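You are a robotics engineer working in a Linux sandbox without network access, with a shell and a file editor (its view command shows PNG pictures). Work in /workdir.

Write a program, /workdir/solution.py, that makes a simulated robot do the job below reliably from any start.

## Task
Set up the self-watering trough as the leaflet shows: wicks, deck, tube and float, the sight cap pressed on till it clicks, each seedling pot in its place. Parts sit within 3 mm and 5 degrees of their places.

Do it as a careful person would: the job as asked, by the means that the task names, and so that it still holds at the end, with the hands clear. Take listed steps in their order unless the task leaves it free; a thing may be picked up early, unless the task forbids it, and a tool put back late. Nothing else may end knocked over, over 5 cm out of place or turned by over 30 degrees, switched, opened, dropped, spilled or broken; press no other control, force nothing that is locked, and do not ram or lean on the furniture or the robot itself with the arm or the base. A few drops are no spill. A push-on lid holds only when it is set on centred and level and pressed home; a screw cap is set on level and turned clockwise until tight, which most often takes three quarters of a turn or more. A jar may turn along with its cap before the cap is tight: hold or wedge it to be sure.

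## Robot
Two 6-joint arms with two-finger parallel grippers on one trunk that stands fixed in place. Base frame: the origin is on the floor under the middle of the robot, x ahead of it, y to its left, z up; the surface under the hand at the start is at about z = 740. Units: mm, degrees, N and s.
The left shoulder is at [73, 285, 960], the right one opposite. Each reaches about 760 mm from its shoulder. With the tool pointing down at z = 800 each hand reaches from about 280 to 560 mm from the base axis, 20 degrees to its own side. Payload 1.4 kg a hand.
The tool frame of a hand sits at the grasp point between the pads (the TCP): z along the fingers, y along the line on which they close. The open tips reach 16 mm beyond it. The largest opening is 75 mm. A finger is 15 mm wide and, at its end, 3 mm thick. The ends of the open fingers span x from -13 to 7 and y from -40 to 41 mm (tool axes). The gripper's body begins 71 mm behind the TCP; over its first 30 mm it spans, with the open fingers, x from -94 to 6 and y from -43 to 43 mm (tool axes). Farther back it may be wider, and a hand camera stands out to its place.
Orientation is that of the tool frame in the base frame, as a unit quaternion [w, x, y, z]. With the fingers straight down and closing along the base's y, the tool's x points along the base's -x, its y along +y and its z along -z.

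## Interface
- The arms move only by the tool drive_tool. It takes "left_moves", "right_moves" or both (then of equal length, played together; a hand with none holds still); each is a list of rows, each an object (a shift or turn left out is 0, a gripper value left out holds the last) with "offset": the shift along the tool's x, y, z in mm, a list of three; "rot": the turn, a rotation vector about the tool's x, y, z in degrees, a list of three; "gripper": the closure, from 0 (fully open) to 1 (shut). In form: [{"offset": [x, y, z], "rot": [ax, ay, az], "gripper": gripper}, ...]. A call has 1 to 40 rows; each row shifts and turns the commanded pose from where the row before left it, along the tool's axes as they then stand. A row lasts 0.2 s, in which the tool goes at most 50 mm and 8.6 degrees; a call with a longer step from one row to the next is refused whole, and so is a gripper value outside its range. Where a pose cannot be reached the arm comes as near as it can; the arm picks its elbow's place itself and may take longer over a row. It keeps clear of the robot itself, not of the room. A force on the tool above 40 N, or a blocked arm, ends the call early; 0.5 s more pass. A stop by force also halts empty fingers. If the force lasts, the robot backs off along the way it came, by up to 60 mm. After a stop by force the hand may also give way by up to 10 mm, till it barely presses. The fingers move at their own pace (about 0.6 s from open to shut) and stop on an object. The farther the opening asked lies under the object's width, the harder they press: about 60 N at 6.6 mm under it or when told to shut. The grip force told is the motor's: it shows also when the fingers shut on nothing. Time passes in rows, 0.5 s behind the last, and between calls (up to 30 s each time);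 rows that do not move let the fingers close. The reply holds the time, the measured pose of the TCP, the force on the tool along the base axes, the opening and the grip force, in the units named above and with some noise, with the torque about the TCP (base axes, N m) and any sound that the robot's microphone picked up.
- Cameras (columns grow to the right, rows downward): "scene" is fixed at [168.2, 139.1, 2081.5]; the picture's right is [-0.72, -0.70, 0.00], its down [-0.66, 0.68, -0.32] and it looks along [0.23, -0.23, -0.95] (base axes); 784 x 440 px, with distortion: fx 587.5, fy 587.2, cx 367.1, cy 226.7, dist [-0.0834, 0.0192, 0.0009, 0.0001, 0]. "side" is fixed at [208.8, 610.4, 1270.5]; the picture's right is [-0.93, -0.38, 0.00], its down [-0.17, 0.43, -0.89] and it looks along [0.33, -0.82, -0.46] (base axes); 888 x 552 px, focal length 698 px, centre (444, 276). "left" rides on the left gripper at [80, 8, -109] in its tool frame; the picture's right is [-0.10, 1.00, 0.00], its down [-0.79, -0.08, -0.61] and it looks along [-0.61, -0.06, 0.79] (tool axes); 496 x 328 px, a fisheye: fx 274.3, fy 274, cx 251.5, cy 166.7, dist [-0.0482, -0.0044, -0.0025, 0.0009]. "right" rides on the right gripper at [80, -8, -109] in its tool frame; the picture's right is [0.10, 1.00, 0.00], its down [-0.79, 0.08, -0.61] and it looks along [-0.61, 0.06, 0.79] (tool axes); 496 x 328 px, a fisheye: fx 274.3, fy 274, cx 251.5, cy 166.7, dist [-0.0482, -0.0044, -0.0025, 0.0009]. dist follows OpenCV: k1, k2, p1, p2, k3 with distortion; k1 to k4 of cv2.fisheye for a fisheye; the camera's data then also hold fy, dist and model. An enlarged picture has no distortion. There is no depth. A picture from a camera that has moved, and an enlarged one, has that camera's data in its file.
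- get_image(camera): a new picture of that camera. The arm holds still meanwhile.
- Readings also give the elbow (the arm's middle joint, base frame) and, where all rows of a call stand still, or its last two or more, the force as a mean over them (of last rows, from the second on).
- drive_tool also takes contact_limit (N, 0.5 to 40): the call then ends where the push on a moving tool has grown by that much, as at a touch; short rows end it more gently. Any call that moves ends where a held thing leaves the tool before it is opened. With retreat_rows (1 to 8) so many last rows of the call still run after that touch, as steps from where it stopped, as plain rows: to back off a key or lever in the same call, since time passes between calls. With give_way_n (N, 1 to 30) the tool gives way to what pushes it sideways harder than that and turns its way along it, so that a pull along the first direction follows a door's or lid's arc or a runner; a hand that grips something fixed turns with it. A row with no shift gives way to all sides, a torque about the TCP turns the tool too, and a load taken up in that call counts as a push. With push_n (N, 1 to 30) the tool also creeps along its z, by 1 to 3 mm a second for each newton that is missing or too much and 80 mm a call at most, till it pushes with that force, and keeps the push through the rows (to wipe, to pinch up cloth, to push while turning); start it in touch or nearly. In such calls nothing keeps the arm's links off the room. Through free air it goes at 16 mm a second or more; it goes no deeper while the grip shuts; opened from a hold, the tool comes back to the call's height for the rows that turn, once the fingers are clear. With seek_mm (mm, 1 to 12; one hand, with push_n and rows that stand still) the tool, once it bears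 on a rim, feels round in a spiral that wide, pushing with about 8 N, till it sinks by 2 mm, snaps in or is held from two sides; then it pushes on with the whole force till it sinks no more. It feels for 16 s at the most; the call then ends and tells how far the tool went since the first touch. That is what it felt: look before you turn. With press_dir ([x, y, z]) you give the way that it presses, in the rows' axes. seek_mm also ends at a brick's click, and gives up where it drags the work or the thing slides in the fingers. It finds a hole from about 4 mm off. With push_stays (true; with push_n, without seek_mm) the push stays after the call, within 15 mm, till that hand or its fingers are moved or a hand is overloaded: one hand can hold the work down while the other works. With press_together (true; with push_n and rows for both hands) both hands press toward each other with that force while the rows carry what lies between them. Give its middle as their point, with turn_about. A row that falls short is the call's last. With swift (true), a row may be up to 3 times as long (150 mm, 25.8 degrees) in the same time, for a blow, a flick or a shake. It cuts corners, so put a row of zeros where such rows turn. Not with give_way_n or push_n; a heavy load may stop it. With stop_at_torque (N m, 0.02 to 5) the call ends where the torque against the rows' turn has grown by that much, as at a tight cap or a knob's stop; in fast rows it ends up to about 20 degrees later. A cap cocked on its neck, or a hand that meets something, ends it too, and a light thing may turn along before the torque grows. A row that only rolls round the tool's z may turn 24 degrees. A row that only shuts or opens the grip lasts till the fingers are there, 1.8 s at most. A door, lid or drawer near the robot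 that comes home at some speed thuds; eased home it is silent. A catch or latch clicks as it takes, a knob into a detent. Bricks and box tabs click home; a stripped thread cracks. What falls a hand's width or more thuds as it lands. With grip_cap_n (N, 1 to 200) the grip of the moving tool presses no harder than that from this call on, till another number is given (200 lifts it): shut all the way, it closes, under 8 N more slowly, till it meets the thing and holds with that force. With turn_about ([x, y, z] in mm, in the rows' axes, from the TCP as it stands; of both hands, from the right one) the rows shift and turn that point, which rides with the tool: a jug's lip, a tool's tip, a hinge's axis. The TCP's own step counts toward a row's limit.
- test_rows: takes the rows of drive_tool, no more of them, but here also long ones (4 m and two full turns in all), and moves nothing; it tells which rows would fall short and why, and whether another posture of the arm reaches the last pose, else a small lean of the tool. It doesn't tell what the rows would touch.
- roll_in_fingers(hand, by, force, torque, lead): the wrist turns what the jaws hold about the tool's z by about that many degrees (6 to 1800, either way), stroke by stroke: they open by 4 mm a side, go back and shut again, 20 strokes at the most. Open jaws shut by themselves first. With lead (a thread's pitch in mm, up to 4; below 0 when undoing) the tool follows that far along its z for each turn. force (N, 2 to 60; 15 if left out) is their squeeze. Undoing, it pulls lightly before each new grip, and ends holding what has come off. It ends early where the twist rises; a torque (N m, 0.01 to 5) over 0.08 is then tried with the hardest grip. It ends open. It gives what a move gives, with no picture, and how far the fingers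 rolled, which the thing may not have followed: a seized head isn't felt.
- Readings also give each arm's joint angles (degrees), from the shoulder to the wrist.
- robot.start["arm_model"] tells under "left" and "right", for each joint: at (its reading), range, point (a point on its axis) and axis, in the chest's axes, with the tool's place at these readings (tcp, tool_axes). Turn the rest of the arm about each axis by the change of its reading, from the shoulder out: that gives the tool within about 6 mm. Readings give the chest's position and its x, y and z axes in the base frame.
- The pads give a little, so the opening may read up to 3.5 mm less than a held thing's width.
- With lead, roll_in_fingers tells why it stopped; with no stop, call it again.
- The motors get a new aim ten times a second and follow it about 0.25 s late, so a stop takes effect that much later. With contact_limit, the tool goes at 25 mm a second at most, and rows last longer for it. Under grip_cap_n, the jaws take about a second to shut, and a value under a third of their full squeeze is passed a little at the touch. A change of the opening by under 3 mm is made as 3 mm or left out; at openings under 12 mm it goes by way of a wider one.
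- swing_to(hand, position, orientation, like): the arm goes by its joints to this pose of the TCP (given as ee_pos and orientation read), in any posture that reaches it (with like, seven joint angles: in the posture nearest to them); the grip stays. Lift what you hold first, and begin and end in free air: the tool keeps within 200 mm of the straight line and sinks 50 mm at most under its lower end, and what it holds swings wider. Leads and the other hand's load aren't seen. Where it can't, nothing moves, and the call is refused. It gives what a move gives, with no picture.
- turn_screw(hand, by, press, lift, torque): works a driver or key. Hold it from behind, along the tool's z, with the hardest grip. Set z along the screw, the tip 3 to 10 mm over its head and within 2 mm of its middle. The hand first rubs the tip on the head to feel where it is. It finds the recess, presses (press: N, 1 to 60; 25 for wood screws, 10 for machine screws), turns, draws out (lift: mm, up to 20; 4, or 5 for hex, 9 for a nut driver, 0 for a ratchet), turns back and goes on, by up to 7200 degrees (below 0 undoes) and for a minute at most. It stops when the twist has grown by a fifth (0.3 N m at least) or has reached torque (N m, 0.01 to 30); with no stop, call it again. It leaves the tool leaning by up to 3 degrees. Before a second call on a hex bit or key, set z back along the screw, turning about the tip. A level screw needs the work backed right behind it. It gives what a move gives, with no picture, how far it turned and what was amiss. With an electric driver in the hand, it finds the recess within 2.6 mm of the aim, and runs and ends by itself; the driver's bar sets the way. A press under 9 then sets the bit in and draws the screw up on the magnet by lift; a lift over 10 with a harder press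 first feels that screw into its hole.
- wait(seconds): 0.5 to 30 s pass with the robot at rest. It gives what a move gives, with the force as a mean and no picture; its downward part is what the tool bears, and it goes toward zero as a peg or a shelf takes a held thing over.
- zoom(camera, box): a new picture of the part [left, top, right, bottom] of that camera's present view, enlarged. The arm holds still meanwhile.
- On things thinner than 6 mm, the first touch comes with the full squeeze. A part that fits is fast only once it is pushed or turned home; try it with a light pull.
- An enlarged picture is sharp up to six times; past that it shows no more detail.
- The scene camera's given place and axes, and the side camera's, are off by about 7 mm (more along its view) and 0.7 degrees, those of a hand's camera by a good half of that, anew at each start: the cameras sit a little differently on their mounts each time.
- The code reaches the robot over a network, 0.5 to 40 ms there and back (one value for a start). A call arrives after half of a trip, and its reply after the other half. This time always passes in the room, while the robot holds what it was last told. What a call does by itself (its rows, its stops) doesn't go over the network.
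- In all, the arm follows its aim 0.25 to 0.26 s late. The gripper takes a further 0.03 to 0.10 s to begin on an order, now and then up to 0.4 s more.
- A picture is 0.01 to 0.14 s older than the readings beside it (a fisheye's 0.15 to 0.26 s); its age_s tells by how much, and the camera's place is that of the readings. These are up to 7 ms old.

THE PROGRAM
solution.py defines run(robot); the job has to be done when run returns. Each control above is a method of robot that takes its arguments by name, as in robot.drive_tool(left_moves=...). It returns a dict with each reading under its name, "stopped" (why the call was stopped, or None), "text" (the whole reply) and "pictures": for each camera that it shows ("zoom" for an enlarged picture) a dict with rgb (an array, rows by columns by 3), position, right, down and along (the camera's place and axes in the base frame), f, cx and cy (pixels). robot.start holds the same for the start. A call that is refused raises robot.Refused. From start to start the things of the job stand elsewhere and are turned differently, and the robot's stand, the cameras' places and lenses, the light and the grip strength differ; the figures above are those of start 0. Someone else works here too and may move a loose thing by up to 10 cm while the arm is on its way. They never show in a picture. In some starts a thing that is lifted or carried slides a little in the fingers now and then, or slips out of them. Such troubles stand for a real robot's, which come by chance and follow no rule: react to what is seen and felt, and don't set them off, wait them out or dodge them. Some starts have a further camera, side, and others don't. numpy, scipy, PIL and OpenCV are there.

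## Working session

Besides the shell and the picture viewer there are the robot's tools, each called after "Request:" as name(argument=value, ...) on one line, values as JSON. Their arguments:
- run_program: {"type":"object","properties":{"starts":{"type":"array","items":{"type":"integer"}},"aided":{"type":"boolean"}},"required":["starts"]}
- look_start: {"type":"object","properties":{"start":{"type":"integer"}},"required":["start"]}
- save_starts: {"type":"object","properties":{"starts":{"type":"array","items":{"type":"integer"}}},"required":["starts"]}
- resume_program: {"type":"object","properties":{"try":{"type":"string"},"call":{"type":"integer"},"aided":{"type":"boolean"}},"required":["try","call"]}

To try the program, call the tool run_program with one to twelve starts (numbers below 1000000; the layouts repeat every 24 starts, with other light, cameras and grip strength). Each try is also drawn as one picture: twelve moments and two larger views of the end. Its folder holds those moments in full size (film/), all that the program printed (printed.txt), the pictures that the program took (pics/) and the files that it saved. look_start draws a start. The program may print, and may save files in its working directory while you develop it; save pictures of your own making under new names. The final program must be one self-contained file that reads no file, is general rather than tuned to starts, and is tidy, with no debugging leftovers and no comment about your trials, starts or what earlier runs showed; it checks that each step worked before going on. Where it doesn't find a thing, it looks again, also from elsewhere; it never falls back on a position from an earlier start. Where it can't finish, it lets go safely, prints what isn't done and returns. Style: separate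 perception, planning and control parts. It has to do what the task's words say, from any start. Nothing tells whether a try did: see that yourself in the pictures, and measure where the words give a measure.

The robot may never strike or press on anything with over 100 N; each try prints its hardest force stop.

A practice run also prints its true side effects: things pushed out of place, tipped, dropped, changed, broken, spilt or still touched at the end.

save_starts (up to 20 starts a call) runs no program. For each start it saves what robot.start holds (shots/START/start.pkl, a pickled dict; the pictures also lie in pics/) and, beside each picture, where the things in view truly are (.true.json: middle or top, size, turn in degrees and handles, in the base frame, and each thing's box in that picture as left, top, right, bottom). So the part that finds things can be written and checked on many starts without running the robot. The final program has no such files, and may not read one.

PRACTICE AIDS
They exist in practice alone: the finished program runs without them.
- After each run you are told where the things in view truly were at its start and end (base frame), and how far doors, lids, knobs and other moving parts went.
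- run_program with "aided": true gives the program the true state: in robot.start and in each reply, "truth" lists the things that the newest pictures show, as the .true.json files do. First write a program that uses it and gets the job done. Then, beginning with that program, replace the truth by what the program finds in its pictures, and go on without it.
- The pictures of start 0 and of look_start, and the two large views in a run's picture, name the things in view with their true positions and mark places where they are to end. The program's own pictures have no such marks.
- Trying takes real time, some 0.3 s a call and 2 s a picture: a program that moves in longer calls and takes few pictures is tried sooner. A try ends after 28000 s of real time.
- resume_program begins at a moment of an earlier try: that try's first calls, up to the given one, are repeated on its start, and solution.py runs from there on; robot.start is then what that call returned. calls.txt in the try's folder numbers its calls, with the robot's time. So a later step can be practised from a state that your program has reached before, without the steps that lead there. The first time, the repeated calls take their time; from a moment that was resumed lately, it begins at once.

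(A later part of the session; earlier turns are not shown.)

```bash
cd /workdir && cat src/j_job.py src/f_plan.py
```

```text
# ======================================================================================
# The job
# ======================================================================================

def leaflet_steps(b):
    """The steps in the leaflet's order, each as (parts, their seats)."""
    wick_seats = [Seat(b.trough, x, FLOOR, [10], 62, 2.5, ((0, 0), (4, 1), (7, 3))) for x in WICK_SEATS]
    steps = [(b.wicks, wick_seats),
             ([b.deck], [Seat(b.trough, 0, LEDGE, [12], 24, 5, ((0, 0),))]),
             ([b.tube], [Seat(b.deck, TUBE_SEAT, FLOOR - LEDGE, [45.6, 10], 62, 4, ((0, 0), (4, 1)))]),
             ([b.float], [Seat(b.tube, 0, 0, [70], 80, 4, ((4, 0), (10, 0.5)))]),
             ([b.cap], [Seat(b.tube, 0, 60, [28], 38, 4, ((0, 0),))])]
    for colour in ("yellow", "pink", "blue"):
        drops = ((1, 0), (5, 0.7), (10, 1.5), (17, 3))
        steps.append(([b.pots[colour]], [Seat(b.deck, POT_SEATS[colour], -26, [30], 40, 2.5, drops)]))
    return steps


class Job:
    def __init__(self, robot):
        self.bench = Bench()
        self.hands = [Hand(robot, side, self.bench.belief) for side in ("left", "right")]
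        self.eyes = Eyes(robot, self.bench, self.hands)
        self.planner = Planner(self.bench, self.hands)
        self.handler = Handler(self.bench, self.eyes, self.planner, self.hands)
        self.steps = leaflet_steps(self.bench)
        self.hop = None

    def prepare(self):
        for hand in self.hands:
            for gap in (75, 40):
                hand.open(gap)
                self.eyes.find_fingers(hand)
            hand.follow([hand.parked])
        self.eyes.survey()
        trough = self.bench.trough
        hand = min(self.hands, key=lambda h: np.linalg.norm(h.arm.base - trough.middle))
        self.handler.travel(hand, viewpoint(self.planner.room(), hand.arm, trough.middle, 260), FULL_GAP)
        self.handler.sight(hand, trough)
        self.eyes.map_clutter()

    def survey(self):
        for hand in self.hands:
            self.handler.park(hand)
        self.eyes.survey()

    def fetch(self, things, seats):
        """Picks up one of the things, or what is in its way."""
        seen, last = set(), None
        while True:
            plan = self.planner.next_hop(things, [site for seat in seats for site in seat.sites()])
            if not plan:
                raise Trouble(f"no way to bring the {things[0].kind.name} to its place")
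            thing, hop = plan
            known = (thing, hop.hand) in seen
            if (thing, hop.hand) != last or np.linalg.norm(twist_between(hop.hand.pose, hop.take)[3:]) > 12 * DEG:
                self.handler.approach(thing, hop)
                last = thing, hop.hand
                seen.add(last)
            if known:
                self.hop = hop
                return self.handler.take(thing, hop)

    def deliver(self, hand):
        """Brings the held part to its seat, or sets it down on the way."""
        target = self.hop.target
        site = self.handler.carry(hand, target.seat.sites() if target.seat else [target])
        site = site or self.handler.carry(hand, self.planner.stops(self.planner.room(), hand.held))
        if not site:
            raise Trouble(f"no place for the {hand.held.kind.name}")
        (self.handler.insert if site.seat else self.handler.set_down)(hand, site)

    def open_step(self):
        """The parts and the free seats of the first step that isn't done."""
        for things, seats in self.steps:
            taken = [t.place for t in things if t.state == "seated"]
            if len(taken) < len(seats):
                return [t for t in things if t.state != "seated"], [seat for seat in seats if seat not in taken]

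    def work(self):
        troubles = 0
        while self.open_step() and troubles < 4:
            try:
                holders = [hand for hand in self.hands if hand.held]
                if holders:
                    self.deliver(holders[0])
                else:
                    self.fetch(*self.open_step())
            except Trouble as trouble:
                print("Looking again:", trouble)
                troubles += 1
                self.survey()
        for hand in self.hands:
            self.handler.park(hand)


def run(robot):
    job = Job(robot)
    job.prepare()
    job.work()
# ======================================================================================
# Planning: free space, the hops of a part to its seat, and the arm's ways
# ======================================================================================

FAR = 25.0          # clearances count up to this
HOP_COST = 3.0
FULL_GAP = 75.0
TRAVEL = TABLE + 110      # a travelling hand and its load stay above this height, clear of any part wherever it stands
DETOURS = ((0, 0), (35, 0), (70, 0), (0, -50), (70, -50), (35, 60), (110, 0), (110, 60), (170, 140))      # higher, farther back
TRUNK = (60, 0, 0, 112, 440, 0, 876)      # the prism round the robot's own body that the hands must stay out of


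class Room:
    """The obstacles: the table, the known things and the clutter of unknown ones."""

    def __init__(self, things, clutter):
        self.prisms = [TRUNK] + [p for t in things if t.kind is not LEAFLET for p in t.kind.prisms(t.pose)]
        self.wedges = [hull(apply(t.pose, t.kind.corners())) for t in things if t.kind is LEAFLET]
        self.clutter = clutter

    def distance(self, points, table=True):
        flat = points.reshape(-1, 3)
        d = np.minimum(flat[:, 2] - TABLE if table else np.inf, self.clutter.distance(flat))
        for planes in self.wedges:
            d = np.minimum(d, (flat @ planes[:, :3].T + planes[:, 3]).max(1))
        low = np.flatnonzero(flat[:, 2] < max(p[-1] for p in self.prisms) + 2 * FAR)
        x, y, z = flat[low].T.copy()
        for px, py, yaw, a, b, r, top in self.prisms:
            c, s = direction(yaw)[:2]
            k = np.flatnonzero((np.abs(x - px) < a * abs(c) + b * abs(s) + r + 2 * FAR)
                               & (np.abs(y - py) < a * abs(s) + b * abs(c) + r + 2 * FAR) & (z < top + 2 * FAR))
            dx, dy = x[k] - px, y[k] - py
            u, v, up = np.abs(dx * c + dy * s) - a, np.abs(dy * c - dx * s) - b, z[k] - top
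            side = np.hypot(np.maximum(u, 0), np.maximum(v, 0)) + np.minimum(np.maximum(u, v), 0) - r
            apart = np.hypot(np.maximum(side, 0), np.maximum(up, 0)) + np.minimum(np.maximum(side, up), 0)
            d[low[k]] = np.minimum(d[low[k]], apart)
        return d.reshape(points.shape[:-1])

    def clearance(self, poses, balls, table=True):
        """How far the balls, carried by each of the poses, keep from everything."""
        points = balls[:, :3] @ poses[..., :3, :3].swapaxes(-1, -2) + poses[..., None, :3, 3]
        return np.minimum((self.distance(points, table) - balls[:, 3]).min(-1), FAR)

    def arm_clearance(self, arm, q, balls):
        """The same for a hand at these joint angles; the wrist's motor and the upper arm near the camera count too."""
        poses, points, axes = arm.chain(q)
        motor = self.distance(points[..., 4, :] - 66 * axes[..., 4, :]) - 52
        camera, upper = poses[..., :3, :] @ (85, 0, -116, 1) - points[..., 1, :], unit(points[..., 2, :] - points[..., 1, :])
        beside = camera - upper * np.clip((camera * upper).sum(-1, keepdims=True), -60, arm.UPPER[2])
        return np.min([self.clearance(poses, balls), motor, np.linalg.norm(beside, axis=-1) - 78], axis=0)


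class Site:
    """Where a part is taken or left: its pose, how high it must rise from there, and the fingers' play round it."""

    def __init__(self, pose, rise=30.0, play=6.0, penalty=0.0, seat=None, drop=0.0):
        self.pose, self.rise, self.play, self.penalty, self.seat, self.drop = pose, rise, play, penalty, seat, drop

    def spins(self, kind):
        """The part's poses that look alike here."""
        if not kind.round:
            return self.pose[None]
        if self.pose[2, 2] > 0.7:
            return self.pose @ frame(about(2, np.arange(0, 360, 10) - heading(self.pose[:3, 0])))
        return self.pose @ frame(about(2, heading(self.pose[2, :2]) + np.arange(0, 360, 12)))


class Seat:
    """A part's place in the thing that guides it there.

    `gates` are the heights over that place at which the part's foot meets an opening;
    `drops` are the heights at which it may be let go, each with a penalty.
    """

    def __init__(self, guide, x, z, gates, rise, play, drops):
        self.guide, self.local, self.gates = guide, frame(None, (x, 0, z)), gates
        self.rise, self.play, self.drops = rise, play, drops

    @property
    def pose(self):
        return self.guide.pose @ self.local

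    def sites(self):
        return [Site(shifted(self.pose, drop * UP), self.rise - drop, self.play, penalty, self, drop) for drop, penalty in self.drops]

    def outline(self, thing):
        """Points round the held part and what shows the place that it is to enter."""
        if self.guide.kind is TROUGH:
            return apply(self.guide.pose, TROUGH.corners())
        mouth = [apply(self.pose, ring_points(thing.kind.radius + 12, self.gates[0] + dz, n=8)) for dz in (-20, 0)]
        return np.vstack([apply(thing.pose, thing.kind.corners()), *mouth])

    def offset(self, thing):
        """How far the part's foot, or either end of a long part, is off to the side."""
        feet = np.array([(0, 0, 0)] if thing.kind.round else [(-125, 0, 0), (125, 0, 0)])
        return np.hypot(*(apply(inv(self.pose) @ thing.pose, feet) - feet).T[:2]).max()

    def lean(self, thing):
        return angle_between(self.pose[:3, 2], thing.pose[:3, 2])

    def height(self, thing):
        return (inv(self.pose) @ thing.pose)[2, 3]

    def holds(self, thing):
        """Whether the part sits in this place."""
        middle = apply(inv(self.pose) @ thing.pose, thing.kind.shape.centre) - thing.kind.shape.centre
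        return np.linalg.norm(middle) < 3.0 and self.lean(thing) < (5.0 if thing.kind.round else 1.5)


class Hop:
    """One pick and place: the hand, its grasp, the two sites and the tool's poses there."""

    def __init__(self, hand, grasp, source, target, take, leave):
        self.hand, self.grasp, self.source, self.target, self.take, self.leave = hand, grasp, source, target, take, leave


def opening(grasp, site):
    return min(grasp.width + 2 * site.play, FULL_GAP)


def hold_costs(room, arm, poses, gap, rise):
    """How awkward each of the tool poses is, from 0 to infinity (blocked or out of reach)."""
    cost = np.full(poses.shape[:-2], np.inf)
    q, slack = arm.solve(poses)
    slack = np.minimum(slack, arm.solve(shifted(poses, np.multiply.outer(rise, UP)))[1])
    roll = np.arcsin(np.clip(poses[..., 2, 1], -1, 1)) / DEG
    ok = (slack > 2.5) & (poses[..., 2, 2] < -0.3) & (np.abs(roll) < 30)
    if ok.any():
        clear = room.arm_clearance(arm, q[ok], hand_balls(gap))
        awkward = (np.maximum(9 - clear, 0) / 3.5) ** 2 + (np.maximum(9 - slack[ok], 0) / 4) ** 2 + (roll[ok] / 15) ** 2
        awkward += 8 * np.maximum(1.5 - clear, 0) + (q[ok][:, 4] / 45) ** 2 + (q[ok][:, 5] / 130) ** 2
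        cost[ok] = np.where(clear > -3, awkward, np.inf)
    return cost


def site_costs(room, options, kind, sites):
    """For each site and each option (hand, grasp): the least cost of holding the part there, and the tool's pose for it."""
    costs, poses = np.full((len(sites), len(options)), np.inf), np.zeros((len(sites), len(options), 4, 4))
    spins = [site.spins(kind) for site in sites]
    for key in {(len(s), site.play) for s, site in zip(spins, sites)}:
        group = [i for i, site in enumerate(sites) if (len(spins[i]), site.play) == key]
        parts, rise = np.array([spins[i] for i in group]), np.array([[sites[i].rise] for i in group])
        for k, (hand, grasp) in enumerate(options):
            tools = parts @ grasp.pose
            cost = hold_costs(room, hand.arm, tools, opening(grasp, sites[group[0]]), rise)
            best = np.arange(len(group)), cost.argmin(1)
            costs[group, k], poses[group, k] = cost[best] + grasp.penalty / 2, tools[best]
    return costs + np.array([site.penalty for site in sites]).reshape(-1, 1), poses


def resting_sites(room, kind, lying, nearest):
    """Free places on the table, not nearer to the robot than x = `nearest`, where a part can wait."""
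    spots = np.array([(x, y, TABLE) for x in np.arange(nearest, 620, 25) for y in range(-600, 601, 25)], float)
    spots = spots[room.clutter.on_table(spots[:, None] + ring_points(35, 0, n=8)).all(1)]
    turns = [np.eye(3)] if kind.round else about(2, np.arange(0, 360, 15))
    if lying:
        turns = about(2, np.arange(0, 360, 30)) @ about(1, 90)
    sites = []
    for R in turns:
        poses = frame(R, spots + lying * (UP * kind.radius - R[:, 2] * kind.height / 2))
        footprint = apply(frame(R), kind.corners()) + poses[:, None, :3, 3]
        clear = room.clearance(poses, kind.balls(), table=False) * room.clutter.on_table(footprint).all(1)
        chosen = []
        for i in np.argsort(-clear, kind="stable"):
            if clear[i] > (20 if kind.round else 10) and all(np.abs(spots[i] - spots[j]).max() > (70 if lying else 45) for j in chosen):
                chosen.append(i)
        sites += [Site(poses[i], penalty=((FAR - clear[i]) / 12) ** 2) for i in chosen]
    return sites


def sources_of(thing):
    """The thing's site; one that lies, and whose ends are alike, counts both ways round."""
    poses = [thing.pose] + [thing.kind.turned_round(thing.pose)] * int(thing.kind.reversible and thing.lying)
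    return [Site(pose, play=play, penalty=(7 - play) / 3) for pose in poses for play in (7.0, 4.0)]


def best_route(room, options, kind, sources, targets, stops=()):
    """The cheapest hops from a source to a target, by way of up to three of the stops: (cost, hops)."""
    sites = [*sources, *stops, *targets]
    costs, poses = site_costs(room, options, kind, sites)
    total = np.r_[np.zeros(len(sources)), np.full(len(sites) - len(sources), np.inf)]
    routes, best = [[] for _ in sites], (np.inf, [])
    for _ in range(4 if stops else 1):
        taking = total[:, None] + costs
        taking[len(sites) - len(targets):] = np.inf
        origin = taking.argmin(0)
        leaving = taking.min(0) + costs + HOP_COST
        total, option = leaving.min(1), leaving.argmin(1)
        routes = [routes[origin[k]] + [Hop(*options[k], sites[origin[k]], sites[i], poses[origin[k], k], poses[i, k])]
                  for i, k in enumerate(option)]
        end = len(sites) - len(targets) + total[-len(targets):].argmin()
        if total[end] < best[0]:
            best = total[end], routes[end]
    return best


def climb(arm, q, level, pull):
    """Joint angles on a straight way up to a height, drawn back by `pull` or as far as the arm's reach needs."""
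    pose = arm.pose(q)
    inward = unit((arm.base - pose[:3, 3]) * (1, 1, 0))
    for back in range(pull, pull + 160, 10):
        shift = max(level - pose[2, 3], 0) * UP + back * inward
        path, slack = arm.solve(shifted(pose, np.outer(np.linspace(0, 1, 2 + int(np.linalg.norm(shift) / 20)), shift)))
        if slack.min() > min(slack[0], 3) - 0.5:
            return path
    return q[None]


def find_way(room, arm, start, goal, balls):
    """Joint angles from start to goal: the lowest way that keeps clear, or else the one that keeps clearest."""
    ways, ends = [], arm.pose([start, goal])
    hang = max(pose[2, 3] - (apply(pose, balls[:, :3])[:, 2] - balls[:, 3]).min() for pose in ends)
    direct = [(0, 0)] * int(np.linalg.norm((ends[0] - ends[1])[:2, 3]) < 70)
    for level, pull in direct + [(TRAVEL + hang + up, pull) for up, pull in DETOURS]:
        up, down = climb(arm, start, level, pull), climb(arm, goal, level, pull)[::-1]
        across = np.linspace(up[-1], down[0], 2 + int(np.abs(up[-1] - down[0]).max() / 3))
        path = np.vstack([up, across, down])
        clear, tips = room.arm_clearance(arm, path, balls), arm.pose(path)[:, :3, 3]
        along = np.r_[0, np.cumsum(np.linalg.norm(np.diff(tips, axis=0), axis=1))]
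        wanted = np.minimum(FAR - 1, np.minimum(clear[0] + 0.2 * along, clear[-1] + 0.2 * (along[-1] - along)) - 2)
        ways.append((min((clear - wanted).min(), 0), path))
    return max(ways, key=lambda way: way[0])[1]


def hover_pose(room, arm, pose, rise, balls):
    """A pose above a grasp from which the hand's camera sees the part: a tilted hand also stands back."""
    back = -pose[:3, 2] * (1, 1, 0) * (pose[2, 0] < 0)
    poses = shifted(pose, np.array([up * UP + share * rise * back for up in (rise, rise + 25, 30) for share in (0.9, 0.5, 0)]))
    q, slack = arm.solve(poses)
    worth = np.minimum(room.arm_clearance(arm, q, balls), 12) - 100 * (slack < 1) - 0.5 * np.arange(len(poses))
    return poses[worth.argmax()]


def viewpoint(room, arm, point, distance):
    """A tool pose from which the hand's camera sees the point from about this distance, as steeply as it can."""
    azimuth = heading(point - arm.base)
    R = np.array([tool_rotation(azimuth, tilt) for tilt in range(0, 60, 5) for _ in range(3)])
    sight = R @ unit((-0.45, 0, 1)) * distance * np.resize((1, 1.2, 1.45), (len(R), 1))
    poses = frame(R, point - sight - R @ (80, 0, -109))
    q, slack = arm.solve(poses)
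    good = np.flatnonzero((slack > 3) & (room.arm_clearance(arm, q, hand_balls(FULL_GAP)) >= FAR))
    return poses[good[0]] if len(good) else None


class Planner:
    """Decides what to move next so that a part gets to its seat."""

    GOOD = 2 * HOP_COST + 2

    def __init__(self, bench, hands):
        self.bench, self.hands = bench, hands

    def room(self, *without):
        return Room(self.bench.standing(without), self.bench.clutter)

    def options(self, kind):
        return list(itertools.product(self.hands, kind.grasps))

    def stops(self, room, thing):
        nearest = self.bench.clutter.front + 45
        lying = resting_sites(room, thing.kind, True, nearest) if thing.lying else []
        return lying + (resting_sites(room, thing.kind, False, nearest) if thing.kind is not FLOAT or thing.lying else [])

    def route(self, thing, targets, *without, direct=False):
        room, options = self.room(thing, *without), self.options(thing.kind)
        cost, hops = best_route(room, options, thing.kind, sources_of(thing), targets)
        if cost > self.GOOD and not direct:
            cost, hops = best_route(room, options, thing.kind, sources_of(thing), targets, self.stops(room, thing))
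        return cost, hops

    def next_hop(self, things, targets):
        """Which of the things (or what is in its way) to move, and how: (thing, hop), or None."""
        thing = min(things, key=lambda t: self.route(t, targets, direct=True)[0]) if len(things) > 1 else things[0]
        cost, hops = self.route(thing, targets)
        if cost > self.GOOD + HOP_COST:
            movable = [t for t in self.bench.standing([thing]) if t.state == "loose" and t.kind.grasps and t.kind is not FLOAT]
            free_cost, free_hops = self.route(thing, targets, *movable)
            blockers = [t for t in movable if self._margin([t], free_hops) < 6]
            if blockers and free_cost + 1.5 * HOP_COST * len(blockers) < cost:
                cost_away, blocker, away = min((self._clearing(t, thing, free_hops) for t in blockers), key=lambda r: r[0])
                if free_cost + cost_away < cost:
                    return blocker, away[0]
        return (thing, hops[0]) if hops else None

    def placing(self, thing, hand, sites):
        """The best of the sites for a part as it sits in the hand, and the tool's pose there; None if there is none."""
        grasp = Grasp(np.eye(3), 0, hand.gap, 0)
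        grasp.pose = inv(thing.local)
        costs, poses = site_costs(self.room(), [(hand, grasp)], thing.kind, sites)
        return (sites[costs.argmin()], poses[costs.argmin(), 0]) if np.isfinite(costs).any() else None

    def _margin(self, things, hops):
        """How far the hands keep from the things at the ends of the hops."""
        room = Room(things, self.bench.clutter)
        return min([room.clearance(pose, hand_balls(opening(hop.grasp, site)), table=False)
                    for hop in hops for pose, site in ((hop.take, hop.source), (hop.leave, hop.target))], default=FAR)

    def _clearing(self, blocker, thing, hops):
        """The cheapest way to set a blocker aside: (cost, blocker, hops)."""
        room = self.room(blocker)
        busy = np.vstack([apply(pose, [(0, 0, 0), (85, 0, -116), (-50, 0, -76)]) for hop in hops for pose in (hop.take, hop.leave)]
                         + [apply(self.bench.trough.pose, [(x, 0, 0) for x in (-100, 0, 100)])])
        sites = resting_sites(room, blocker.kind, blocker.lying, self.bench.clutter.front + 45)
        for site in sites:
            apart = np.linalg.norm((busy - site.pose[:3, 3])[:, :2], axis=1).min()
            site.penalty += (max(170 - apart, 0) / 40) ** 2 + (np.linalg.norm(site.pose[:3, 3] - blocker.middle) / 300) ** 2
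        cost, away = best_route(room, self.options(blocker.kind), blocker.kind, sources_of(blocker), sites) if sites else (np.inf, [])
        return cost, blocker, away
```

```bash
cd /workdir && cat dev/log.py dev/r.py dev/vm.py dev/vm2.py dev/t14.py dev/calib.py dev/build.py dev/ed.py dev/lib.py
```

```text
import pickle as _pk, time as _time, traceback as _tb, io as _io, zlib as _zl, base64 as _b64
np.set_printoptions(precision=2,suppress=True,linewidth=200)
_F=open('out.txt','w'); _S=dict(n=0,calls=0,truth=[],job=None,t0=_time.time())
def P(*a): print(*a,file=_F,flush=True)
def _dg(d): return d/np.r_[1,1,1,DEG,DEG,DEG]
_fit=fit_shape
def fit_shape(view,shape,T,cov,screens=()):
    f=_fit(view,shape,T,cov,screens); l=_S.get('last')
    if not l or not l[-1] or (f and f.count>=14 and f.score>l[-1].score+0.04): _S['last']=(view,shape,T,cov,screens,f)
    return f
_measure=Eyes.measure
def _m(self,hand,view,thing):
    _S['last']=None; before=thing.pose; T0,c0=self.belief.expect(hand.camera,thing); r=_measure(self,hand,view,thing)
    if _S['last']:
        _,shape,T,cov,screens,f=_S['last']; _S['n']+=1; n=_S['n']
        d=(hand.camera.pose[:3,:3]@(f.pose[:3,3]-T0[:3,3])) if f else None
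        P(f"  m{n} c{view.call} {thing.kind.name}/{thing.state} {r}",f"n{f.count} found {f.found:.2f} score {f.score:.2f} sur {f.surprise(T0,c0):.0f} d {d} lean {angle_between(f.pose[:3,2],T0[:3,2]):.1f} at {thing.pose[:3,3].round()}" if f else '')
        _pk.dump(dict(call=view.call,f=view.f,centre=view.centre,kind=thing.kind.name,T=T,cov=cov,fit=f and f.pose,gap=hand.gap,cam=hand.camera.pose,tool=hand.pose,
            screens=[(next((t.kind.name for t in self.bench.things if t.kind.screen is s),'hand'),p,g) for s,p,g in screens]),_M); _M.flush()
    else: P(f"  m- c{view.call} {thing.kind.name}/{thing.state} None")
    return r
_M=open('meas.pkl','wb')
Eyes.measure=_m
_zoom=Camera.zoom
def _z(self,*a):
    v=_zoom(self,*a); v.call=_S['calls']; open('zooms.txt','a').write(f'{v.call}\n'); return v
Camera.zoom=_z
def _trace(cls,name,fmt=lambda *a,**k:'',after=None):
    if not hasattr(cls,name): return
    f=getattr(cls,name)
    def g(self,*a,**k):
        if fmt: P(f"{name} [c{_S['calls']} {_time.time()-_S['t0']:.0f}s]",fmt(self,*a,**k))
        r=f(self,*a,**k)
        if after: P(f"   {name} c{_S['calls']} ->",r,after(self,*a,**k))
        return r
    setattr(cls,name,g)
def _tl(T): return f"az {heading(-T[:3,0]):.0f} tilt {-np.arctan2(T[2,0],-T[2,2])/DEG:.0f} at {T[:3,3].round()}"
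def _rel(seat,thing):
    T=inv(seat.pose)@thing.pose; return f"rel {seat.pose[:3,:3]@T[:3,3]} off {seat.offset(thing):.2f} lean {seat.lean(thing):.1f}"
_trace(Handler,'approach',lambda s,t,h:f"{t.kind.name} {h.hand.side} {_tl(h.take)} -> {_tl(h.leave)} {'seat' if h.target.seat else 'stop'}")
_trace(Handler,'take',lambda s,t,h:f"{t.kind.name} {h.hand.side} {_tl(h.take)} w {h.grasp.width} play {h.source.play}",lambda s,t,h:f"gap {h.hand.gap} slip {_dg(twist_between(inv(h.grasp.pose),t.local))}")
_trace(Handler,'insert',lambda s,h,si:f"{_tl(h.pose)} drop {si.drop:.0f} gap {h.gap}")
_trace(Handler,'set_down',lambda s,h,si:f"{_tl(h.pose)} gap {h.gap}")
_trace(Handler,'look_in',None,lambda s,h,se:_rel(se,h.held))
_trace(Handler,'lower',None,lambda s,h,se,z,w=0:f"to {z} w{w} {_rel(se,h.held)} F {h.force}")
_trace(Hand,'bear',None,lambda s,st,p:f"load {st[-1][1]} miss {apply(s.pose,p)-apply(st[-1][0],p)} turn {_dg(twist_between(st[-1][0],s.pose))[3:]} F {s.force}")
_trace(Handler,'inspect',None,lambda s,h,t:f"{t.kind.name} {_rel(t.place,t)}")
_trace(Handler,'release',lambda s,h,si:f"F {h.force}")
_trace(Eyes,'survey',after=lambda s:[t.kind.name for t in s.bench.things if t.state=='lost'])
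_settle=Hand.settle
def _st(self,pose,*a,**k):
    c=_S['calls']; r=_settle(self,pose,*a,**k); d=twist_between(self.pose,pose)
    P(f"    settle {_S['calls']-c} left {self.pose[:3,:3]@d[:3]} {np.linalg.norm(d[3:])/DEG:.1f} F {self.force}")
    return r
Hand.settle=_st
_D=open('drive.pkl','wb')
_drive=Hand.drive
def _dr(self,path,*a,**k):
    q0=self.arm.solve(self.tool.told)[0]; r=_drive(self,path,*a,**k)
    _pk.dump(dict(call=_S['calls'],side=self.side,q0=q0,goal=path[-1],n=len(path),told=self.tool.told,aim=self.aim,lead=self.lead.state.copy(),force=self.force,torque=self.reply[self.side+'_torque'],k=k),_D); _D.flush()
    if not r and not self.reply['stopped']: P('   SHORT',_S['calls'],self.reply['text'][-300:])
    return r
Hand.drive=_dr
class _Rob:
    def __init__(s,r): s.r=r; s.start=r.start; s.Refused=r.Refused
    def __getattr__(s,n):
        def call(**k):
            _S['calls']+=1; r=getattr(s.r,n)(**k)
            if r.get('stopped'): P('   STOP',_S['calls'],r['stopped'])
            odd=[l for l in r['text'].split('\n') if not l.startswith(('time:','left_','right_','chest ','left joints','right joints','stops so far')) and l.strip()]
            if odd and n!='zoom': P('   TEXT',_S['calls'],odd)
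            if r.get('truth'): _S['truth']=r['truth']
            return r
        return call
_KINDS={k.name:k for k in (TROUGH,LEAFLET,BLOCK,WICK,DECK,TUBE,FLOAT,CAP,*POTS.values())}
_CLS={c.__name__:c for c in list(globals().values()) if isinstance(c,type)}
class _Pk(_pk.Pickler):
    def persistent_id(s,o):
        if isinstance(o,Kind): return ('kind',o.name)
        if isinstance(o,_Rob): return ('rob',)
        if isinstance(o,type) and _CLS.get(o.__name__) is o and o.__module__==Job.__module__: return ('cls',o.__name__)
        if isinstance(o,Survey): return ('none',)
        if isinstance(o,np.ndarray) and o.size>1e6 and o.dtype==np.float32: return ('field',np.minimum(o,250).astype(np.uint8).tobytes(),o.shape)
        if isinstance(o,np.ndarray) and o.ndim==3 and o.dtype==np.uint8: return ('pic',o.shape)
class _Un(_pk.Unpickler):
    def persistent_load(s,p):
        if p[0]=='field': return np.frombuffer(p[1],np.uint8).reshape(p[2]).astype(np.float32)
        if p[0]=='pic': return np.zeros(p[1],np.uint8)
        return {'kind':lambda:_KINDS[p[1]],'rob':lambda:_S['rob'],'cls':lambda:_CLS[p[1]],'none':lambda:None}[p[0]]()
def checkpoint(tag):
    b=_io.BytesIO(); _Pk(b).dump((_S['job'],_S['calls'])); open(f"ck{_S['calls']}",'wb').write(_zl.compress(b.getvalue())); P('CHECKPOINT',_S['calls'],tag)
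def _ck(cls,name):
    f=getattr(cls,name)
    def g(self,*a,**k):
        checkpoint(name); return f(self,*a,**k)
    setattr(cls,name,g)
_ck(Job,'fetch'); _ck(Job,'deliver'); _ck(Handler,'press')
_init=Job.__init__
def _ji(self,robot): _init(self,robot); _S['job']=self
Job.__init__=_ji
_run=run
_print=print
def print(*a,**k):
    if 'file' not in k: _print('!!',*a,file=_F,flush=True)
    _print(*a,**k)
STATE=None
def resumed(job): job.work()
def run(robot):
    _S['rob']=_Rob(robot)
    try:
        if STATE:
            _S['job'],_S['calls']=_Un(_io.BytesIO(_zl.decompress(_b64.b64decode(STATE)))).load(); resumed(_S['job'])
        else: _run(_S['rob'])
    except Exception: P(_tb.format_exc()); _print(_tb.format_exc()[-400:])
    P('END',_S['calls'],round(_time.time()-_S['t0']),'s, cpu',round(_time.process_time()))
def resumed(job):
    for h in job.hands: h.load=np.zeros(3)
    H=job.handler; hand=next(h for h in job.hands if h.held); seat=job.hop.target.seat; cap=hand.held
    def look():
        view=hand.camera.look_at(np.vstack([apply(cap.pose,CAP.corners()),apply(seat.guide.pose,ring_points(30,45))]),5)
        for t in (job.bench.deck,seat.guide,cap): job.eyes.measure(hand,view,t)
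        P('   rel',_rel(seat,cap),'tube lean',seat.guide.pose[:2,2]/DEG,'cap lean',cap.pose[:2,2]/DEG)
    u=unit(-hand.pose[:3,0]*(1,1,0)+hand.pose[:3,2]*(1,1,0))
    def at(off,h,th): return H.holding_at(hand,frame(rot(np.cross(UP,u)*th*DEG),seat.pose[:3,3]+off*u+h*UP))
    foot=lambda: cap.local[:3,3]
    hand.settle(at(1.5,14.5,10),0.6,4,foot()); look()
    hand.settle(at(1.5,14.5,10),0.6,4,foot())
    hand.bear([(at(1.5,10,8),np.zeros(3)),(at(0,9,8),-2.5*UP-1.5*u)],foot()); look()
    for th in (6,4,2,0):
        hand.bear([(at(0,min(seat.height(cap),9),th),-4*UP-1.5*u)],foot()); look()
    for f in (10,16,22,28):
        h=seat.height(cap); T=at(0,h,0)
        c=hand.bear([(T,-4*UP),(T,-f*UP),(T,-f*UP),(T,-4*UP)],foot()); look()
        if c: break
    hand.bear([(at(0,seat.height(cap),0),0*UP)],foot()); look()
    cap.seat(seat); H.release(hand,job.hop.target); H.inspect(hand,cap)
from lib import *
def stream(p):
    f=open(p,'rb'); L=[]
    while True:
        try: L.append(pickle.load(f))
        except EOFError: return L
KINDS={k.name:k for k in (TROUGH,LEAFLET,BLOCK,WICK,DECK,TUBE,FLOAT,CAP,*POTS.values())}
def rundir(r): return sorted(glob.glob(f'/workdir/runs/{r}*'))[0]
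def getview(run,call):
    d=rundir(run); calls=[int(l.split()[0]) for l in open(d+'/calls.txt') if 'zoom' in l]; files=sorted(glob.glob(d+'/pics/*_zoom.png'),key=lambda f:int(os.path.basename(f).split('_')[0]))
    if os.path.exists(d+'/zooms.txt'): calls=[int(x) for x in open(d+'/zooms.txt')]
    p=files[calls.index(call)-len(calls)][:-4]; j=json.load(open(p+'.json')); j['rgb']=cv2.imread(p+'.png')[:,:,::-1].copy(); return View(j)
def scr(m): return [(hand_shape(round(m['gap']*2)/2) if n=='hand' else KINDS[n].screen,p,g) for n,p,g in m['screens']]
def meas(run): return stream(rundir(run)+'/meas.pkl')
if __name__=='__main__':
    run=sys.argv[1]; M=meas(run); ims=[]
    for c in sys.argv[2:]:
        raw=c.endswith('r'); c=int(c.rstrip('r')); v=getview(run,c); im=draw(v,[],gain=1.4)
        for m in M:
            if m['call']==c and not raw:
                for T,col in((m['T'],(255,120,0)),(m['fit'],(0,255,0))):
                    if T is not None:
                        for p in Samples(v,KINDS[m['kind']].shape,T,scr(m)).pixels: cv2.circle(im,tuple(np.round(p*16).astype(int)),18,col,-1,cv2.LINE_AA,4)
        cv2.putText(im,str(c),(5,18),0,0.6,(0,255,255),2); ims.append(im)
    grid(ims,min(3,len(ims)))
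from vm import *
ims=[]
for a in sys.argv[1:]:
    run,c=a.split(':'); raw=c.endswith('r'); c=int(c.rstrip('r')); v=getview(run,c); im=draw(v,[],gain=1.3)
    for m in meas(run):
        if m['call']==c and not raw:
            for T,col in((m['T'],(255,120,0)),(m['fit'],(0,255,0))):
                if T is not None:
                    for p in Samples(v,KINDS[m['kind']].shape,T,scr(m)).pixels: cv2.circle(im,tuple(np.round(p*16).astype(int)),18,col,-1,cv2.LINE_AA,4)
    cv2.putText(im,a,(5,18),0,0.6,(0,0,255),2); ims.append(im)
grid(ims,min(3,len(ims)))
from vm import *
run=sys.argv[1]; ims=[]; M=meas(run)
for c in map(int,sys.argv[2:]):
    m=[m for m in M if m['call']==c and m['kind']=='sight cap'][0]
    v=getview(run,c); p=v.project(m['fit'][:3,3]); r=26*m['f']/m['fit'][2,3]
    A=np.array([[-250/r,0,250+p[0]*250/r],[0,-250/r,250+p[1]*250/r]]); im=cv2.warpAffine(v.rgb[:,:,::-1],A,(500,500),flags=cv2.INTER_CUBIC)
    im=(255*(im/255.)**0.55).astype(np.uint8); cv2.putText(im,str(c),(5,18),0,0.6,(0,0,255),2); ims.append(im)
grid(ims,3)
from lib import *
def calibrate(fn,par,data,iters=6,fixed=(),reach=3,verbose=True,first_search=True):
    """data: list of dict(view,T,C,screens,(prior))"""
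    keys=[k for k in par if k not in fixed]
    for it in range(iters):
        sh=fn(par); alt=[fn({**par,k:par[k]+0.01}) for k in keys]
        Hh=np.eye(len(keys))*0.2; g=np.zeros(len(keys)); res=[]; fs=[]
        for d in data:
            v=d['view']; pi=np.linalg.inv(d['C']); prior=d.setdefault('prior',d['T'])
            f=fit_shape(v,sh,prior,d['C'],d['screens']) if (first_search and it in(0,iters//2)) else refine_pose(v,sh,d['T'],prior,pi,d['screens'])
            if f is None: continue
            d['T']=T=f.pose; d['fit']=f; fs.append(f.found)
            s=Samples(v,sh,T,d['screens']); eye=inv(T)[:3,3]; rows=sh.edges_from(eye)
            idx=np.argmin(((s.points[:,None]-rows[None,:,:3])**2).sum(2),1)
            off,stg=edge_offsets(v,s,reach)
            A=np.einsum('ni,nik->nk',s.normals,s.jacobian); B=[]
            for a in alt:
                r2=a.edges_from(eye)
                if len(r2)!=len(rows): B.append(np.zeros(len(s))); continue
                B.append(((v.project(apply(T,r2[idx,:3]))-s.pixels)*s.normals).sum(1)/0.01)
            B=np.array(B).T
            w=np.clip((stg-.03)/.08,0,1)/(1+(off/1.5)**2)**2/np.hypot(.35,.12*s.scale)**2*min(1,40/len(s))
            AA=A.T@(A*w[:,None])+pi; AB=A.T@(B*w[:,None]); Ar=A.T@(w*off)+pi@twist_between(T,prior)
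            Hh+=B.T@(B*w[:,None])-AB.T@np.linalg.solve(AA,AB); g+=B.T@(w*off)-AB.T@np.linalg.solve(AA,Ar)
        dp=np.linalg.solve(Hh,g)
        for k,x in zip(keys,dp): par[k]+=float(np.clip(x*1.3,-1,1))
    sd=np.sqrt(np.diag(np.linalg.inv(Hh)))
    print(' '.join(f'{k}={par[k]:.2f}({e:.2f})' for k,e in zip(keys,sd)),'| found',np.round(np.mean(fs),2),np.round(np.min(fs),2))
    return par
import glob,sys,base64,os
src=''.join(open(f).read() for f in sorted(glob.glob('/workdir/src/*.py')))
for f in sys.argv[1:]:
    src+='\n\n'+(f"STATE={base64.b64encode(open(f,'rb').read())!r}" if os.path.basename(f).startswith('ck') else open(f).read())
open('/workdir/solution.py','w').write(src.rstrip()+'\n'); compile(src,'s','exec')
def sub(p,a,b):
    p='/workdir/'+p; s=open(p).read(); assert s.count(a)==1,(p,a,s.count(a)); open(p,'w').write(s.replace(a,b))
def between(p,a,b,new):
    p='/workdir/'+p; s=open(p).read(); i=s.index(a); j=s.index(b,i) if b else len(s); open(p,'w').write(s[:i]+new+s[j:])
import glob,os,sys,pickle,json
_src=''.join(open(f).read() for f in sorted(glob.glob('/workdir/src/*.py')))
open('/tmp/whole.py','w').write(_src)
exec(compile(_src,'/tmp/whole.py','exec'))
np.set_printoptions(precision=2,suppress=True,linewidth=200)
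def draw(view,items,scale=1,screens=(),gain=1.0):
    im=np.clip(view.rgb[:,:,::-1]*float(gain),0,255).astype(np.uint8)
    im=cv2.resize(im,None,fx=scale,fy=scale,interpolation=cv2.INTER_CUBIC)
    for shape,T,col in items:
        s=Samples(view,shape,T,screens)
        for p in s.pixels: cv2.circle(im,tuple(np.round(((p+0.5)*scale-0.5)*16).astype(int)),12,col,-1,cv2.LINE_AA,4)
    return im
def grid(ims,n,out='/workdir/v/a.png'):
    h=max(i.shape[0] for i in ims); w=max(i.shape[1] for i in ims)
    ims=[cv2.copyMakeBorder(i,0,h-i.shape[0],0,w-i.shape[1],0) for i in ims]
    while len(ims)%n: ims.append(np.zeros((h,w,3),np.uint8))
    cv2.imwrite(out,np.vstack([np.hstack(ims[i:i+n]) for i in range(0,len(ims),n)]))
def q2R(q): return Rotation.from_quat([q[1],q[2],q[3],q[0]]).as_matrix()
def adj(T):
    R,t=T[:3,:3],T[:3,3]; K=np.array([[0,-t[2],t[1]],[t[2],0,-t[0]],[-t[1],t[0],0]])
    return np.block([[R,K@R],[np.zeros((3,3)),R]])
```

```bash
cd /workdir && cat src/e_survey.py
```

```text
# ======================================================================================
# Perception: finding things on the table
# ======================================================================================

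PIXEL = 1.2                                   # mm on the table for a pixel of the plan view
CORNER, EXTENT = np.array([100.0, 820.0]), np.array([860.0, 1640.0])     # its nearest left corner, and its size


def plan_view(views):
    """Joins pictures from one place into the view of a camera there that looks straight down."""
    eye = views[0].told[:3, 3]
    f, size = (eye[2] - TABLE) / PIXEL, tuple((EXTENT / PIXEL).astype(int))
    centre = (eye[:2] - CORNER) * (1, -1) / PIXEL
    axes = np.diag([1.0, -1.0, -1.0])
    total, weight = np.zeros((*size[::-1], 3), np.float32), np.full((*size[::-1], 1), 1e-9, np.float32)
    for view in views:
        lens = np.array([[view.f, 0, view.centre[0]], [0, view.f, view.centre[1]], [0, 0, 1]])
        H = lens @ view.told[:3, :3].T @ axes @ np.array([[1, 0, -centre[0]], [0, 1, -centre[1]], [0, 0, f]])
        inside = cv2.distanceTransform(np.pad(np.ones(view.size[::-1] - 2, np.uint8), 1), cv2.DIST_L1, 3)
        image, inside = (cv2.warpPerspective(a.astype(np.float32), H, size, flags=cv2.INTER_LINEAR | cv2.WARP_INVERSE_MAP)
                         for a in (view.rgb, inside))
        shared = (inside > 2) & (weight[..., 0] > 4)
        if shared.sum() > 500:
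            image *= (total[shared] / weight[shared]).mean(0) / image[shared].mean(0)
        total += image * inside[..., None] ** 2
        weight += inside[..., None] ** 2
    rgb = np.clip(total / weight, 0, 255).astype(np.uint8)
    return View(dict(rgb=rgb, f=f, cx=centre[0] + 0.5, cy=centre[1] + 0.5, position=eye, right=axes[0], down=axes[1], along=axes[2]))


def disc(radius):
    return cv2.getStructuringElement(cv2.MORPH_ELLIPSE, (2 * int(radius / PIXEL) + 1,) * 2)


def main_patch(mask):
    """The largest connected patch of a plan view's mask in front of the robot."""
    count, labels = cv2.connectedComponents(mask.astype(np.uint8), connectivity=4)
    middle = labels[len(labels) // 6:-len(labels) // 6, int(230 / PIXEL):int(600 / PIXEL)]
    return labels == 1 + np.bincount(middle.ravel(), minlength=count + 2)[1:].argmax()


def lookup(image, pixels):
    x, y = np.moveaxis(np.rint(pixels).astype(int), -1, 0)
    return image[np.clip(y, 0, image.shape[0] - 1), np.clip(x, 0, image.shape[1] - 1)]


def resting_poses(kind, lying):
    """The ways that a part can rest on the table over the origin."""
    if not kind.round:
        turns = {LEAFLET: (224, 320), BLOCK: (0, 180)}.get(kind, (0, 360))
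        return frame(about(2, np.arange(*turns, 4)), TABLE * UP)
    if not lying:
        return frame(None, TABLE * UP)[None]
    turns = about(2, np.arange(0, 180 if kind.reversible else 360, 6)) @ about(1, 90)
    return frame(turns, (TABLE + kind.radius) * UP - turns[..., 2] * kind.height / 2)


def sweep(view, eye, shape, poses, spots, plausible, blur):
    """Scores a shape's edges for every pose moved to every spot; gives the best (score, pose) of each neighbourhood.

    `plausible` gives, for a pose, the spots that are worth scoring and a head start for each. `eye` is the camera's pose.
    """
    found, back = [], inv(eye)
    for pose in poses:
        worth, bonus = plausible(pose, spots)
        cells = (worth[:, :2] // 160) @ (100, 1)
        for cell in np.unique(cells):
            here = worth[cells == cell]
            middle = here.mean(0)
            T = back @ shifted(pose, middle)
            samples = Samples(view, shape, T, ())
            if len(samples) < 8:
                continue
            some = np.linspace(0, len(samples) - 1, min(len(samples), 70)).astype(int)
            pixels = view.project(apply(T, samples.points[some]) + ((here - middle) @ eye[:3, :3])[:, None])
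            scores = saturate(view.response(pixels, samples.normals[some], samples.cues[some], blur)).mean(1)
            scores += bonus[cells == cell]
            for _ in range(4):
                best = scores.argmax()
                found.append((scores[best], shifted(pose, here[best])))
                scores[np.linalg.norm(here - here[best], axis=1) < 15] = -1
    return sorted(found, key=lambda item: -item[0])


def opened(mask, radius):
    return cv2.morphologyEx(mask.astype(np.uint8), cv2.MORPH_OPEN, disc(radius)) > 0


class Survey:
    """Finds parts in a plan view, one after the other; what is left over is clutter."""

    def __init__(self, view, eye):
        self.view, self.eye = view, eye
        gx, gy = view.slopes(1.2)
        self.plain = opened((np.sqrt((gx ** 2 + gy ** 2).mean(2)) < 0.085) & (view.rgb.max(2) > 0), 5)
        self.bare = main_patch(self.plain)
        self.unexplained = ~self.bare & (view.rgb.max(2) > 0)
        self.shaded = np.zeros(self.bare.shape, bool)
        self.known = []

    def pixels(self, points):
        return self.view.project(apply(inv(self.eye), points))

    def silhouette(self, kind, pose, margin):
        mask = np.zeros(self.bare.shape, np.uint8)
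        cv2.fillConvexPoly(mask, cv2.convexHull(np.rint(self.pixels(apply(pose, kind.corners()))).astype(np.int32)), 1)
        return cv2.dilate(mask, disc(margin)) > 0

    def explain(self, kind, pose):
        self.known.append((kind.shape, inv(self.eye) @ pose, 0.5))
        self.unexplained &= ~self.silhouette(kind, pose, 4)
        self.shaded |= self.silhouette(kind, pose, 22)

    def overlook(self, points, radius):
        """Leaves out what lies behind a thick line through the points, such as an arm."""
        mask = np.zeros(self.bare.shape, np.uint8)
        width = 2 * radius * self.view.f / apply(inv(self.eye), points)[:, 2].min()
        cv2.polylines(mask, [np.rint(self.pixels(points)).astype(np.int32)], False, 1, int(width))
        self.unexplained &= mask == 0

    def _plausible(self, kind, mask, pose, spots):
        """A part lies where the mask is, with mostly free table round it."""
        def share(points):
            return lookup(mask, self.pixels(points + spots[:, None])).mean(1)
        if kind.round:
            inside = apply(pose, np.outer((0.1, 0.3, 0.6, 0.9), UP * kind.steps[0][1]))
            outside, least, most = ring_points(kind.radius + 35, 0, n=12) + inside.mean(0), 0.2 if kind is CAP else 0.4, 0.55
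        else:
            x, y, a, b, _ = kind.slabs[0]
            rim = np.array([(i, j, 0) for i in (-1, -0.5, 0, 0.5, 1) for j in (-1, 1)] + [(-1, 0, 0), (1, 0, 0)])
            inside, outside = (apply(pose, rim * (a, b, 0) + np.sign(rim) * margin + (x, y, 0)) for margin in (-3, 25))
            least, most = 0.65, 0.75
            spots = spots[share(inside[4:6]) > 0]
        spots = spots[share(inside) > least]
        spots = spots[share(outside) < most]
        return spots, (0.1 if kind.round else 0.4) * (share(inside) - share(outside))

    def fit(self, kind, pose, covariance):
        return fit_shape(self.view, kind.far_shape, inv(self.eye) @ pose, covariance, self.known)

    def candidates(self, kind, poses, near, within):
        """Fits of the part's shape within some distance of a point."""
        mask = opened(self.unexplained, 2) if kind.round else self.unexplained
        step, tries = (1.5, 6) if kind is CAP else (2.0, 2) if kind.round else (5.0, 3)
        spots = np.stack(np.meshgrid(np.arange(170, 860, step), np.arange(-760, 760, step), 0.0), -1).reshape(-1, 3)
        spots = spots[np.linalg.norm(spots[:, :2] - near[:2], axis=1) < within]
        small = opened(mask & ~opened(mask, kind.radius + 25), 2) if kind.round else mask
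        spots = spots[lookup(cv2.dilate(small.astype(np.uint8), disc(9)), self.pixels(spots + TABLE * UP)) > 0]
        rough = sweep(self.view, self.eye, kind.far_shape, poses, spots,
                      lambda *a: self._plausible(kind, mask, *a), 1.5 if kind.round else 3)
        tried, fits = np.zeros((0, 2, 3)), []
        for _, pose in rough:
            marks = apply(pose, [UP * kind.height / 2, kind.corners()[0]])
            apart = np.linalg.norm(tried - marks, axis=2)
            if (apart[:, 0] < 25).sum() < tries and (apart[:, 1] > 10).all():
                tried = np.vstack([tried, marks[None]])
                fits.append(self.fit(kind, pose, level_variances(pose, (step, step, 8), (0.6, 0.6, 4))))
                if len(fits) == tries * (8 if kind.round else 3):
                    break
        fits = sorted((f for f in fits if f and f.seen > 0.4), key=lambda f: -f.score)
        for pose in [kind.turned_round(self.eye @ f.pose) for f in fits[:2] if kind.two_ended]:
            fits.append(self.fit(kind, pose, level_variances(pose, (6, 6, 4) if kind.round else 2, (0.6, 0.6, 3))))
        return [f for f in fits if f]


class Clutter:
    """The things that the survey left unexplained, as heaps that are the higher the wider they are."""

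    CELL = 6.0

    def __init__(self, survey):
        self.origin = np.array([CORNER[0], CORNER[1] - EXTENT[1], TABLE])
        spots = self.origin + self.CELL * np.moveaxis(np.indices((*(EXTENT / self.CELL).astype(int), 1)), 0, -1)[:, :, 0]
        pixels = survey.pixels(spots)
        free = main_patch(survey.plain | survey.shaded)
        self.table = lookup(free, pixels)
        front = np.median(ndimage.binary_erosion(self.table, iterations=2).argmax(0)) + 2
        heaps = lookup(opened(~free & survey.unexplained, 6), pixels)
        heaps[:int(front)] = self.table[:int(front)] = False
        self.front = self.origin[0] + self.CELL * front
        heaps[-1] = True
        height = np.where(heaps, np.minimum(80 + 1.5 * self.CELL * ndimage.distance_transform_edt(heaps), 300), -1)
        self.field = self.CELL * ndimage.distance_transform_edt(self.CELL * np.arange(60) > height[..., None]).astype(np.float32)

    def _cells(self, points):
        return np.clip(np.rint((points - self.origin) / self.CELL).astype(int), 0, np.array(self.field.shape) - 1)

    def distance(self, points):
        return self.field[tuple(self._cells(points).T)]

    def on_table(self, points):
        return self.table[tuple(np.moveaxis(self._cells(points), -1, 0)[:2])]


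class Thing(Node):
    """One part. Its state is "lost", "loose", "held" or "seated"."""

    def __init__(self, belief, kind):
        super().__init__(belief, None, np.eye(4), variances(1, 1))
        self.kind, self.state, self.place = kind, "lost", None
        self.refuted = []          # places where it seemed to be from afar, but wasn't
        self.sighted = self.rechecked = False

    @property
    def middle(self):
        return apply(self.pose, self.kind.shape.centre)

    @property
    def lying(self):
        return self.pose[2, 2] < 0.7

    def rest(self, pose, shift, turn):
        """Sets the part down on the table, to within `shift` mm and `turn` degrees."""
        lean = 2.0 if self.kind is FLOAT or pose[2, 2] < 0.7 else 0.25
        self.put(None, pose, level_variances(pose, (shift, shift, 0.4 + lean / 2), (lean, lean, turn)))
        self.state = "loose"

    def grip(self, tool, grasp):
        """Hands the part over to a tool whose pads have centred and squared it."""
        T = inv(tool.pose) @ self.pose
        pads = frame(None, Grasp.PAD)
        width, centre = grasp.pose[:3, 1], apply(grasp.pose, Grasp.PAD)
        across = T[:3, :3] @ width
        if self.kind.round and abs(width[2]) < 0.5:
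            square = turn_onto(T[:3, 2], T[:3, 2] * (1, 0, 1))
        else:
            square = turn_onto(across, (0, np.sign(across[1]), 0))
        T = pads @ frame(square) @ inv(pads) @ T
        self.state = "held"
        self.put(tool, shifted(T, -apply(T, centre) * (0, 1, 0)), variances(0.25, 0.4))
        self.doubt(self.shake() / 4)

    def seat(self, seat):
        self.put(seat.guide, seat.local, variances((0.8, 0.8, 0.6), 1.0 if self.kind.round else 0.3))
        self.state, self.place = "seated", seat

    def shake(self):
        """How the part may have moved unnoticed, as the covariance of its twist."""
        if self.state == "held":
            A = adjoint(inv(self.local) @ frame(None, Grasp.PAD))
            return A @ variances((2, 0.3, 2), (1, 4, 1)) @ A.T
        if self.state == "seated":
            return variances((0.7, 0.7, 1.5), 1.2 if self.kind.round else 0.5)
        lean = 1.0 if self.kind is FLOAT or self.lying else 0.1
        return level_variances(self.pose, (2.5, 2.5, 0.1), (lean, lean, 4 if self.kind.round else 1))

    def refute(self):
        if not self.sighted:
            self.refuted.append(self.middle)
        self.state, self.sighted = "lost", False

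    def in_full_view(self, camera, view):
        X = apply(inv(camera.pose) @ self.pose, self.kind.corners())
        return bool(view.holds(view.project(X)).all() and (X[:, 2] > 20).all())


class Bench:
    """All that is known of the things on the table."""

    SURE = {TROUGH: 0.3, LEAFLET: 0.35, BLOCK: 0.4, DECK: 0.45, CAP: 0.2, TUBE: 0.36, WICK: 0.42, FLOAT: 0.36}

    def __init__(self):
        self.belief = Belief()
        kinds = [TROUGH, LEAFLET, DECK, BLOCK, FLOAT, *POTS.values(), TUBE, WICK, WICK, WICK, CAP]
        self.things = [Thing(self.belief, kind) for kind in kinds]
        self.trough, self.leaflet, self.deck, self.block, self.float, *pots, self.tube = self.things[:9]
        self.pots, self.wicks, self.cap = dict(zip(POTS, pots)), self.things[9:12], self.things[12]
        self.clutter = None

    @property
    def landmark(self):
        """What best shows where the trough is."""
        return self.deck if self.deck.state == "seated" else self.trough

    def standing(self, without=()):
        return [t for t in self.things if t.state in ("loose", "seated") and t not in without]

    def survey(self, viewer, view, arms):
        """Brings all things up to date from a plan view; `arms` are the joints' places of the arms in it."""
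        survey = Survey(view, viewer.pose)
        for points in arms:
            survey.overlook(points, 70)
        for thing in self.standing():
            if thing.state == "loose" and not self._confirm(survey, viewer, thing):
                thing.state = "lost"
        for thing in self.things:
            if thing.state == "lost":
                self._search(survey, viewer, thing)
            if thing.state in ("loose", "seated") and (thing.state == "loose" or self.trough.state == "loose"):
                survey.explain(thing.kind, thing.pose)
        return survey

    def _confirm(self, survey, viewer, thing):
        """Whether the thing still is where it was."""
        thing.doubt(level_variances(thing.pose, (1, 1, 0), (0, 0, 0.5)))
        T, covariance = self.belief.expect(viewer, thing)
        screens = [(t.kind.shape, inv(viewer.pose) @ t.pose, 1.0) for t in self.standing([thing])]
        fit = fit_shape(survey.view, thing.kind.far_shape, T, covariance + variances(1, 0.5), screens)
        return bool(fit) and (fit.score > 0.85 * self.SURE.get(thing.kind, 0.27) or fit.seen < 0.25)

    def _search(self, survey, viewer, thing):
        kind, least = thing.kind, self.SURE.get(thing.kind, 0.27)
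        if kind is not TROUGH and self.trough.state == "lost":
            return
        near, within = (np.array([500.0, 0, 0]), 900) if kind is TROUGH else (self.trough.middle, 620)
        if kind is LEAFLET:
            near, within = near + (290, 0, 0), 300
        attempts = [lambda: self._in_block(survey)] if kind is FLOAT and self.block.state == "loose" else []
        for lying in ((True, False) if kind is CAP else (False, True) if kind.round else (False,)):
            attempts.append(lambda lying=lying: survey.candidates(kind, resting_poses(kind, lying), near, within))
        for attempt in attempts:
            poses = [(fit.score - 0.1 * (np.linalg.norm((survey.eye @ fit.pose)[:2, 3] - near[:2]) / 620) ** 2, fit)
                     for fit in attempt() if fit and fit.score > least
                     and all(np.linalg.norm(apply(survey.eye @ fit.pose, kind.shape.centre) - p) > 25 for p in thing.refuted)]
            if poses:
                return self._adopt(survey, viewer, thing, max(poses, key=lambda p: p[0])[1])

    def _in_block(self, survey):
        """Fits of the float in the block's holes."""
        poses = [self.block.pose @ frame(None, (x, 0, 5)) for x in (-43, 43)]
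        return [fit_shape(survey.view, FLOAT.shape, inv(survey.eye) @ pose, variances((2, 2, 1), (2, 2, 0.1)),
                          [(BLOCK.shape, inv(survey.eye) @ self.block.pose, -3)]) for pose in poses]

    def _adopt(self, survey, viewer, thing, fit):
        pose, kind = survey.eye @ fit.pose, thing.kind
        if kind.round and pose[2, 2] < 0.7:
            pose = frame(turn_onto(pose[:3, 2], pose[:3, 2] * (1, 1, 0)) @ pose[:3, :3], (*pose[:2, 3], TABLE + kind.radius))
        else:
            in_block = kind is FLOAT and self.block.state == "loose" and np.linalg.norm(pose[:2, 3] - self.block.middle[:2]) < 55
            pose = flat_pose(*pose[:2, 3], TABLE + 5 * in_block, heading(pose[:3, 0]))
        thing.rest(pose, 30, 10)
        self.belief.update(viewer, thing, fit.blurred(variances((0.7, 0.7, 3), (3, 3, 0.7))))
        survey.eye = viewer.pose
```

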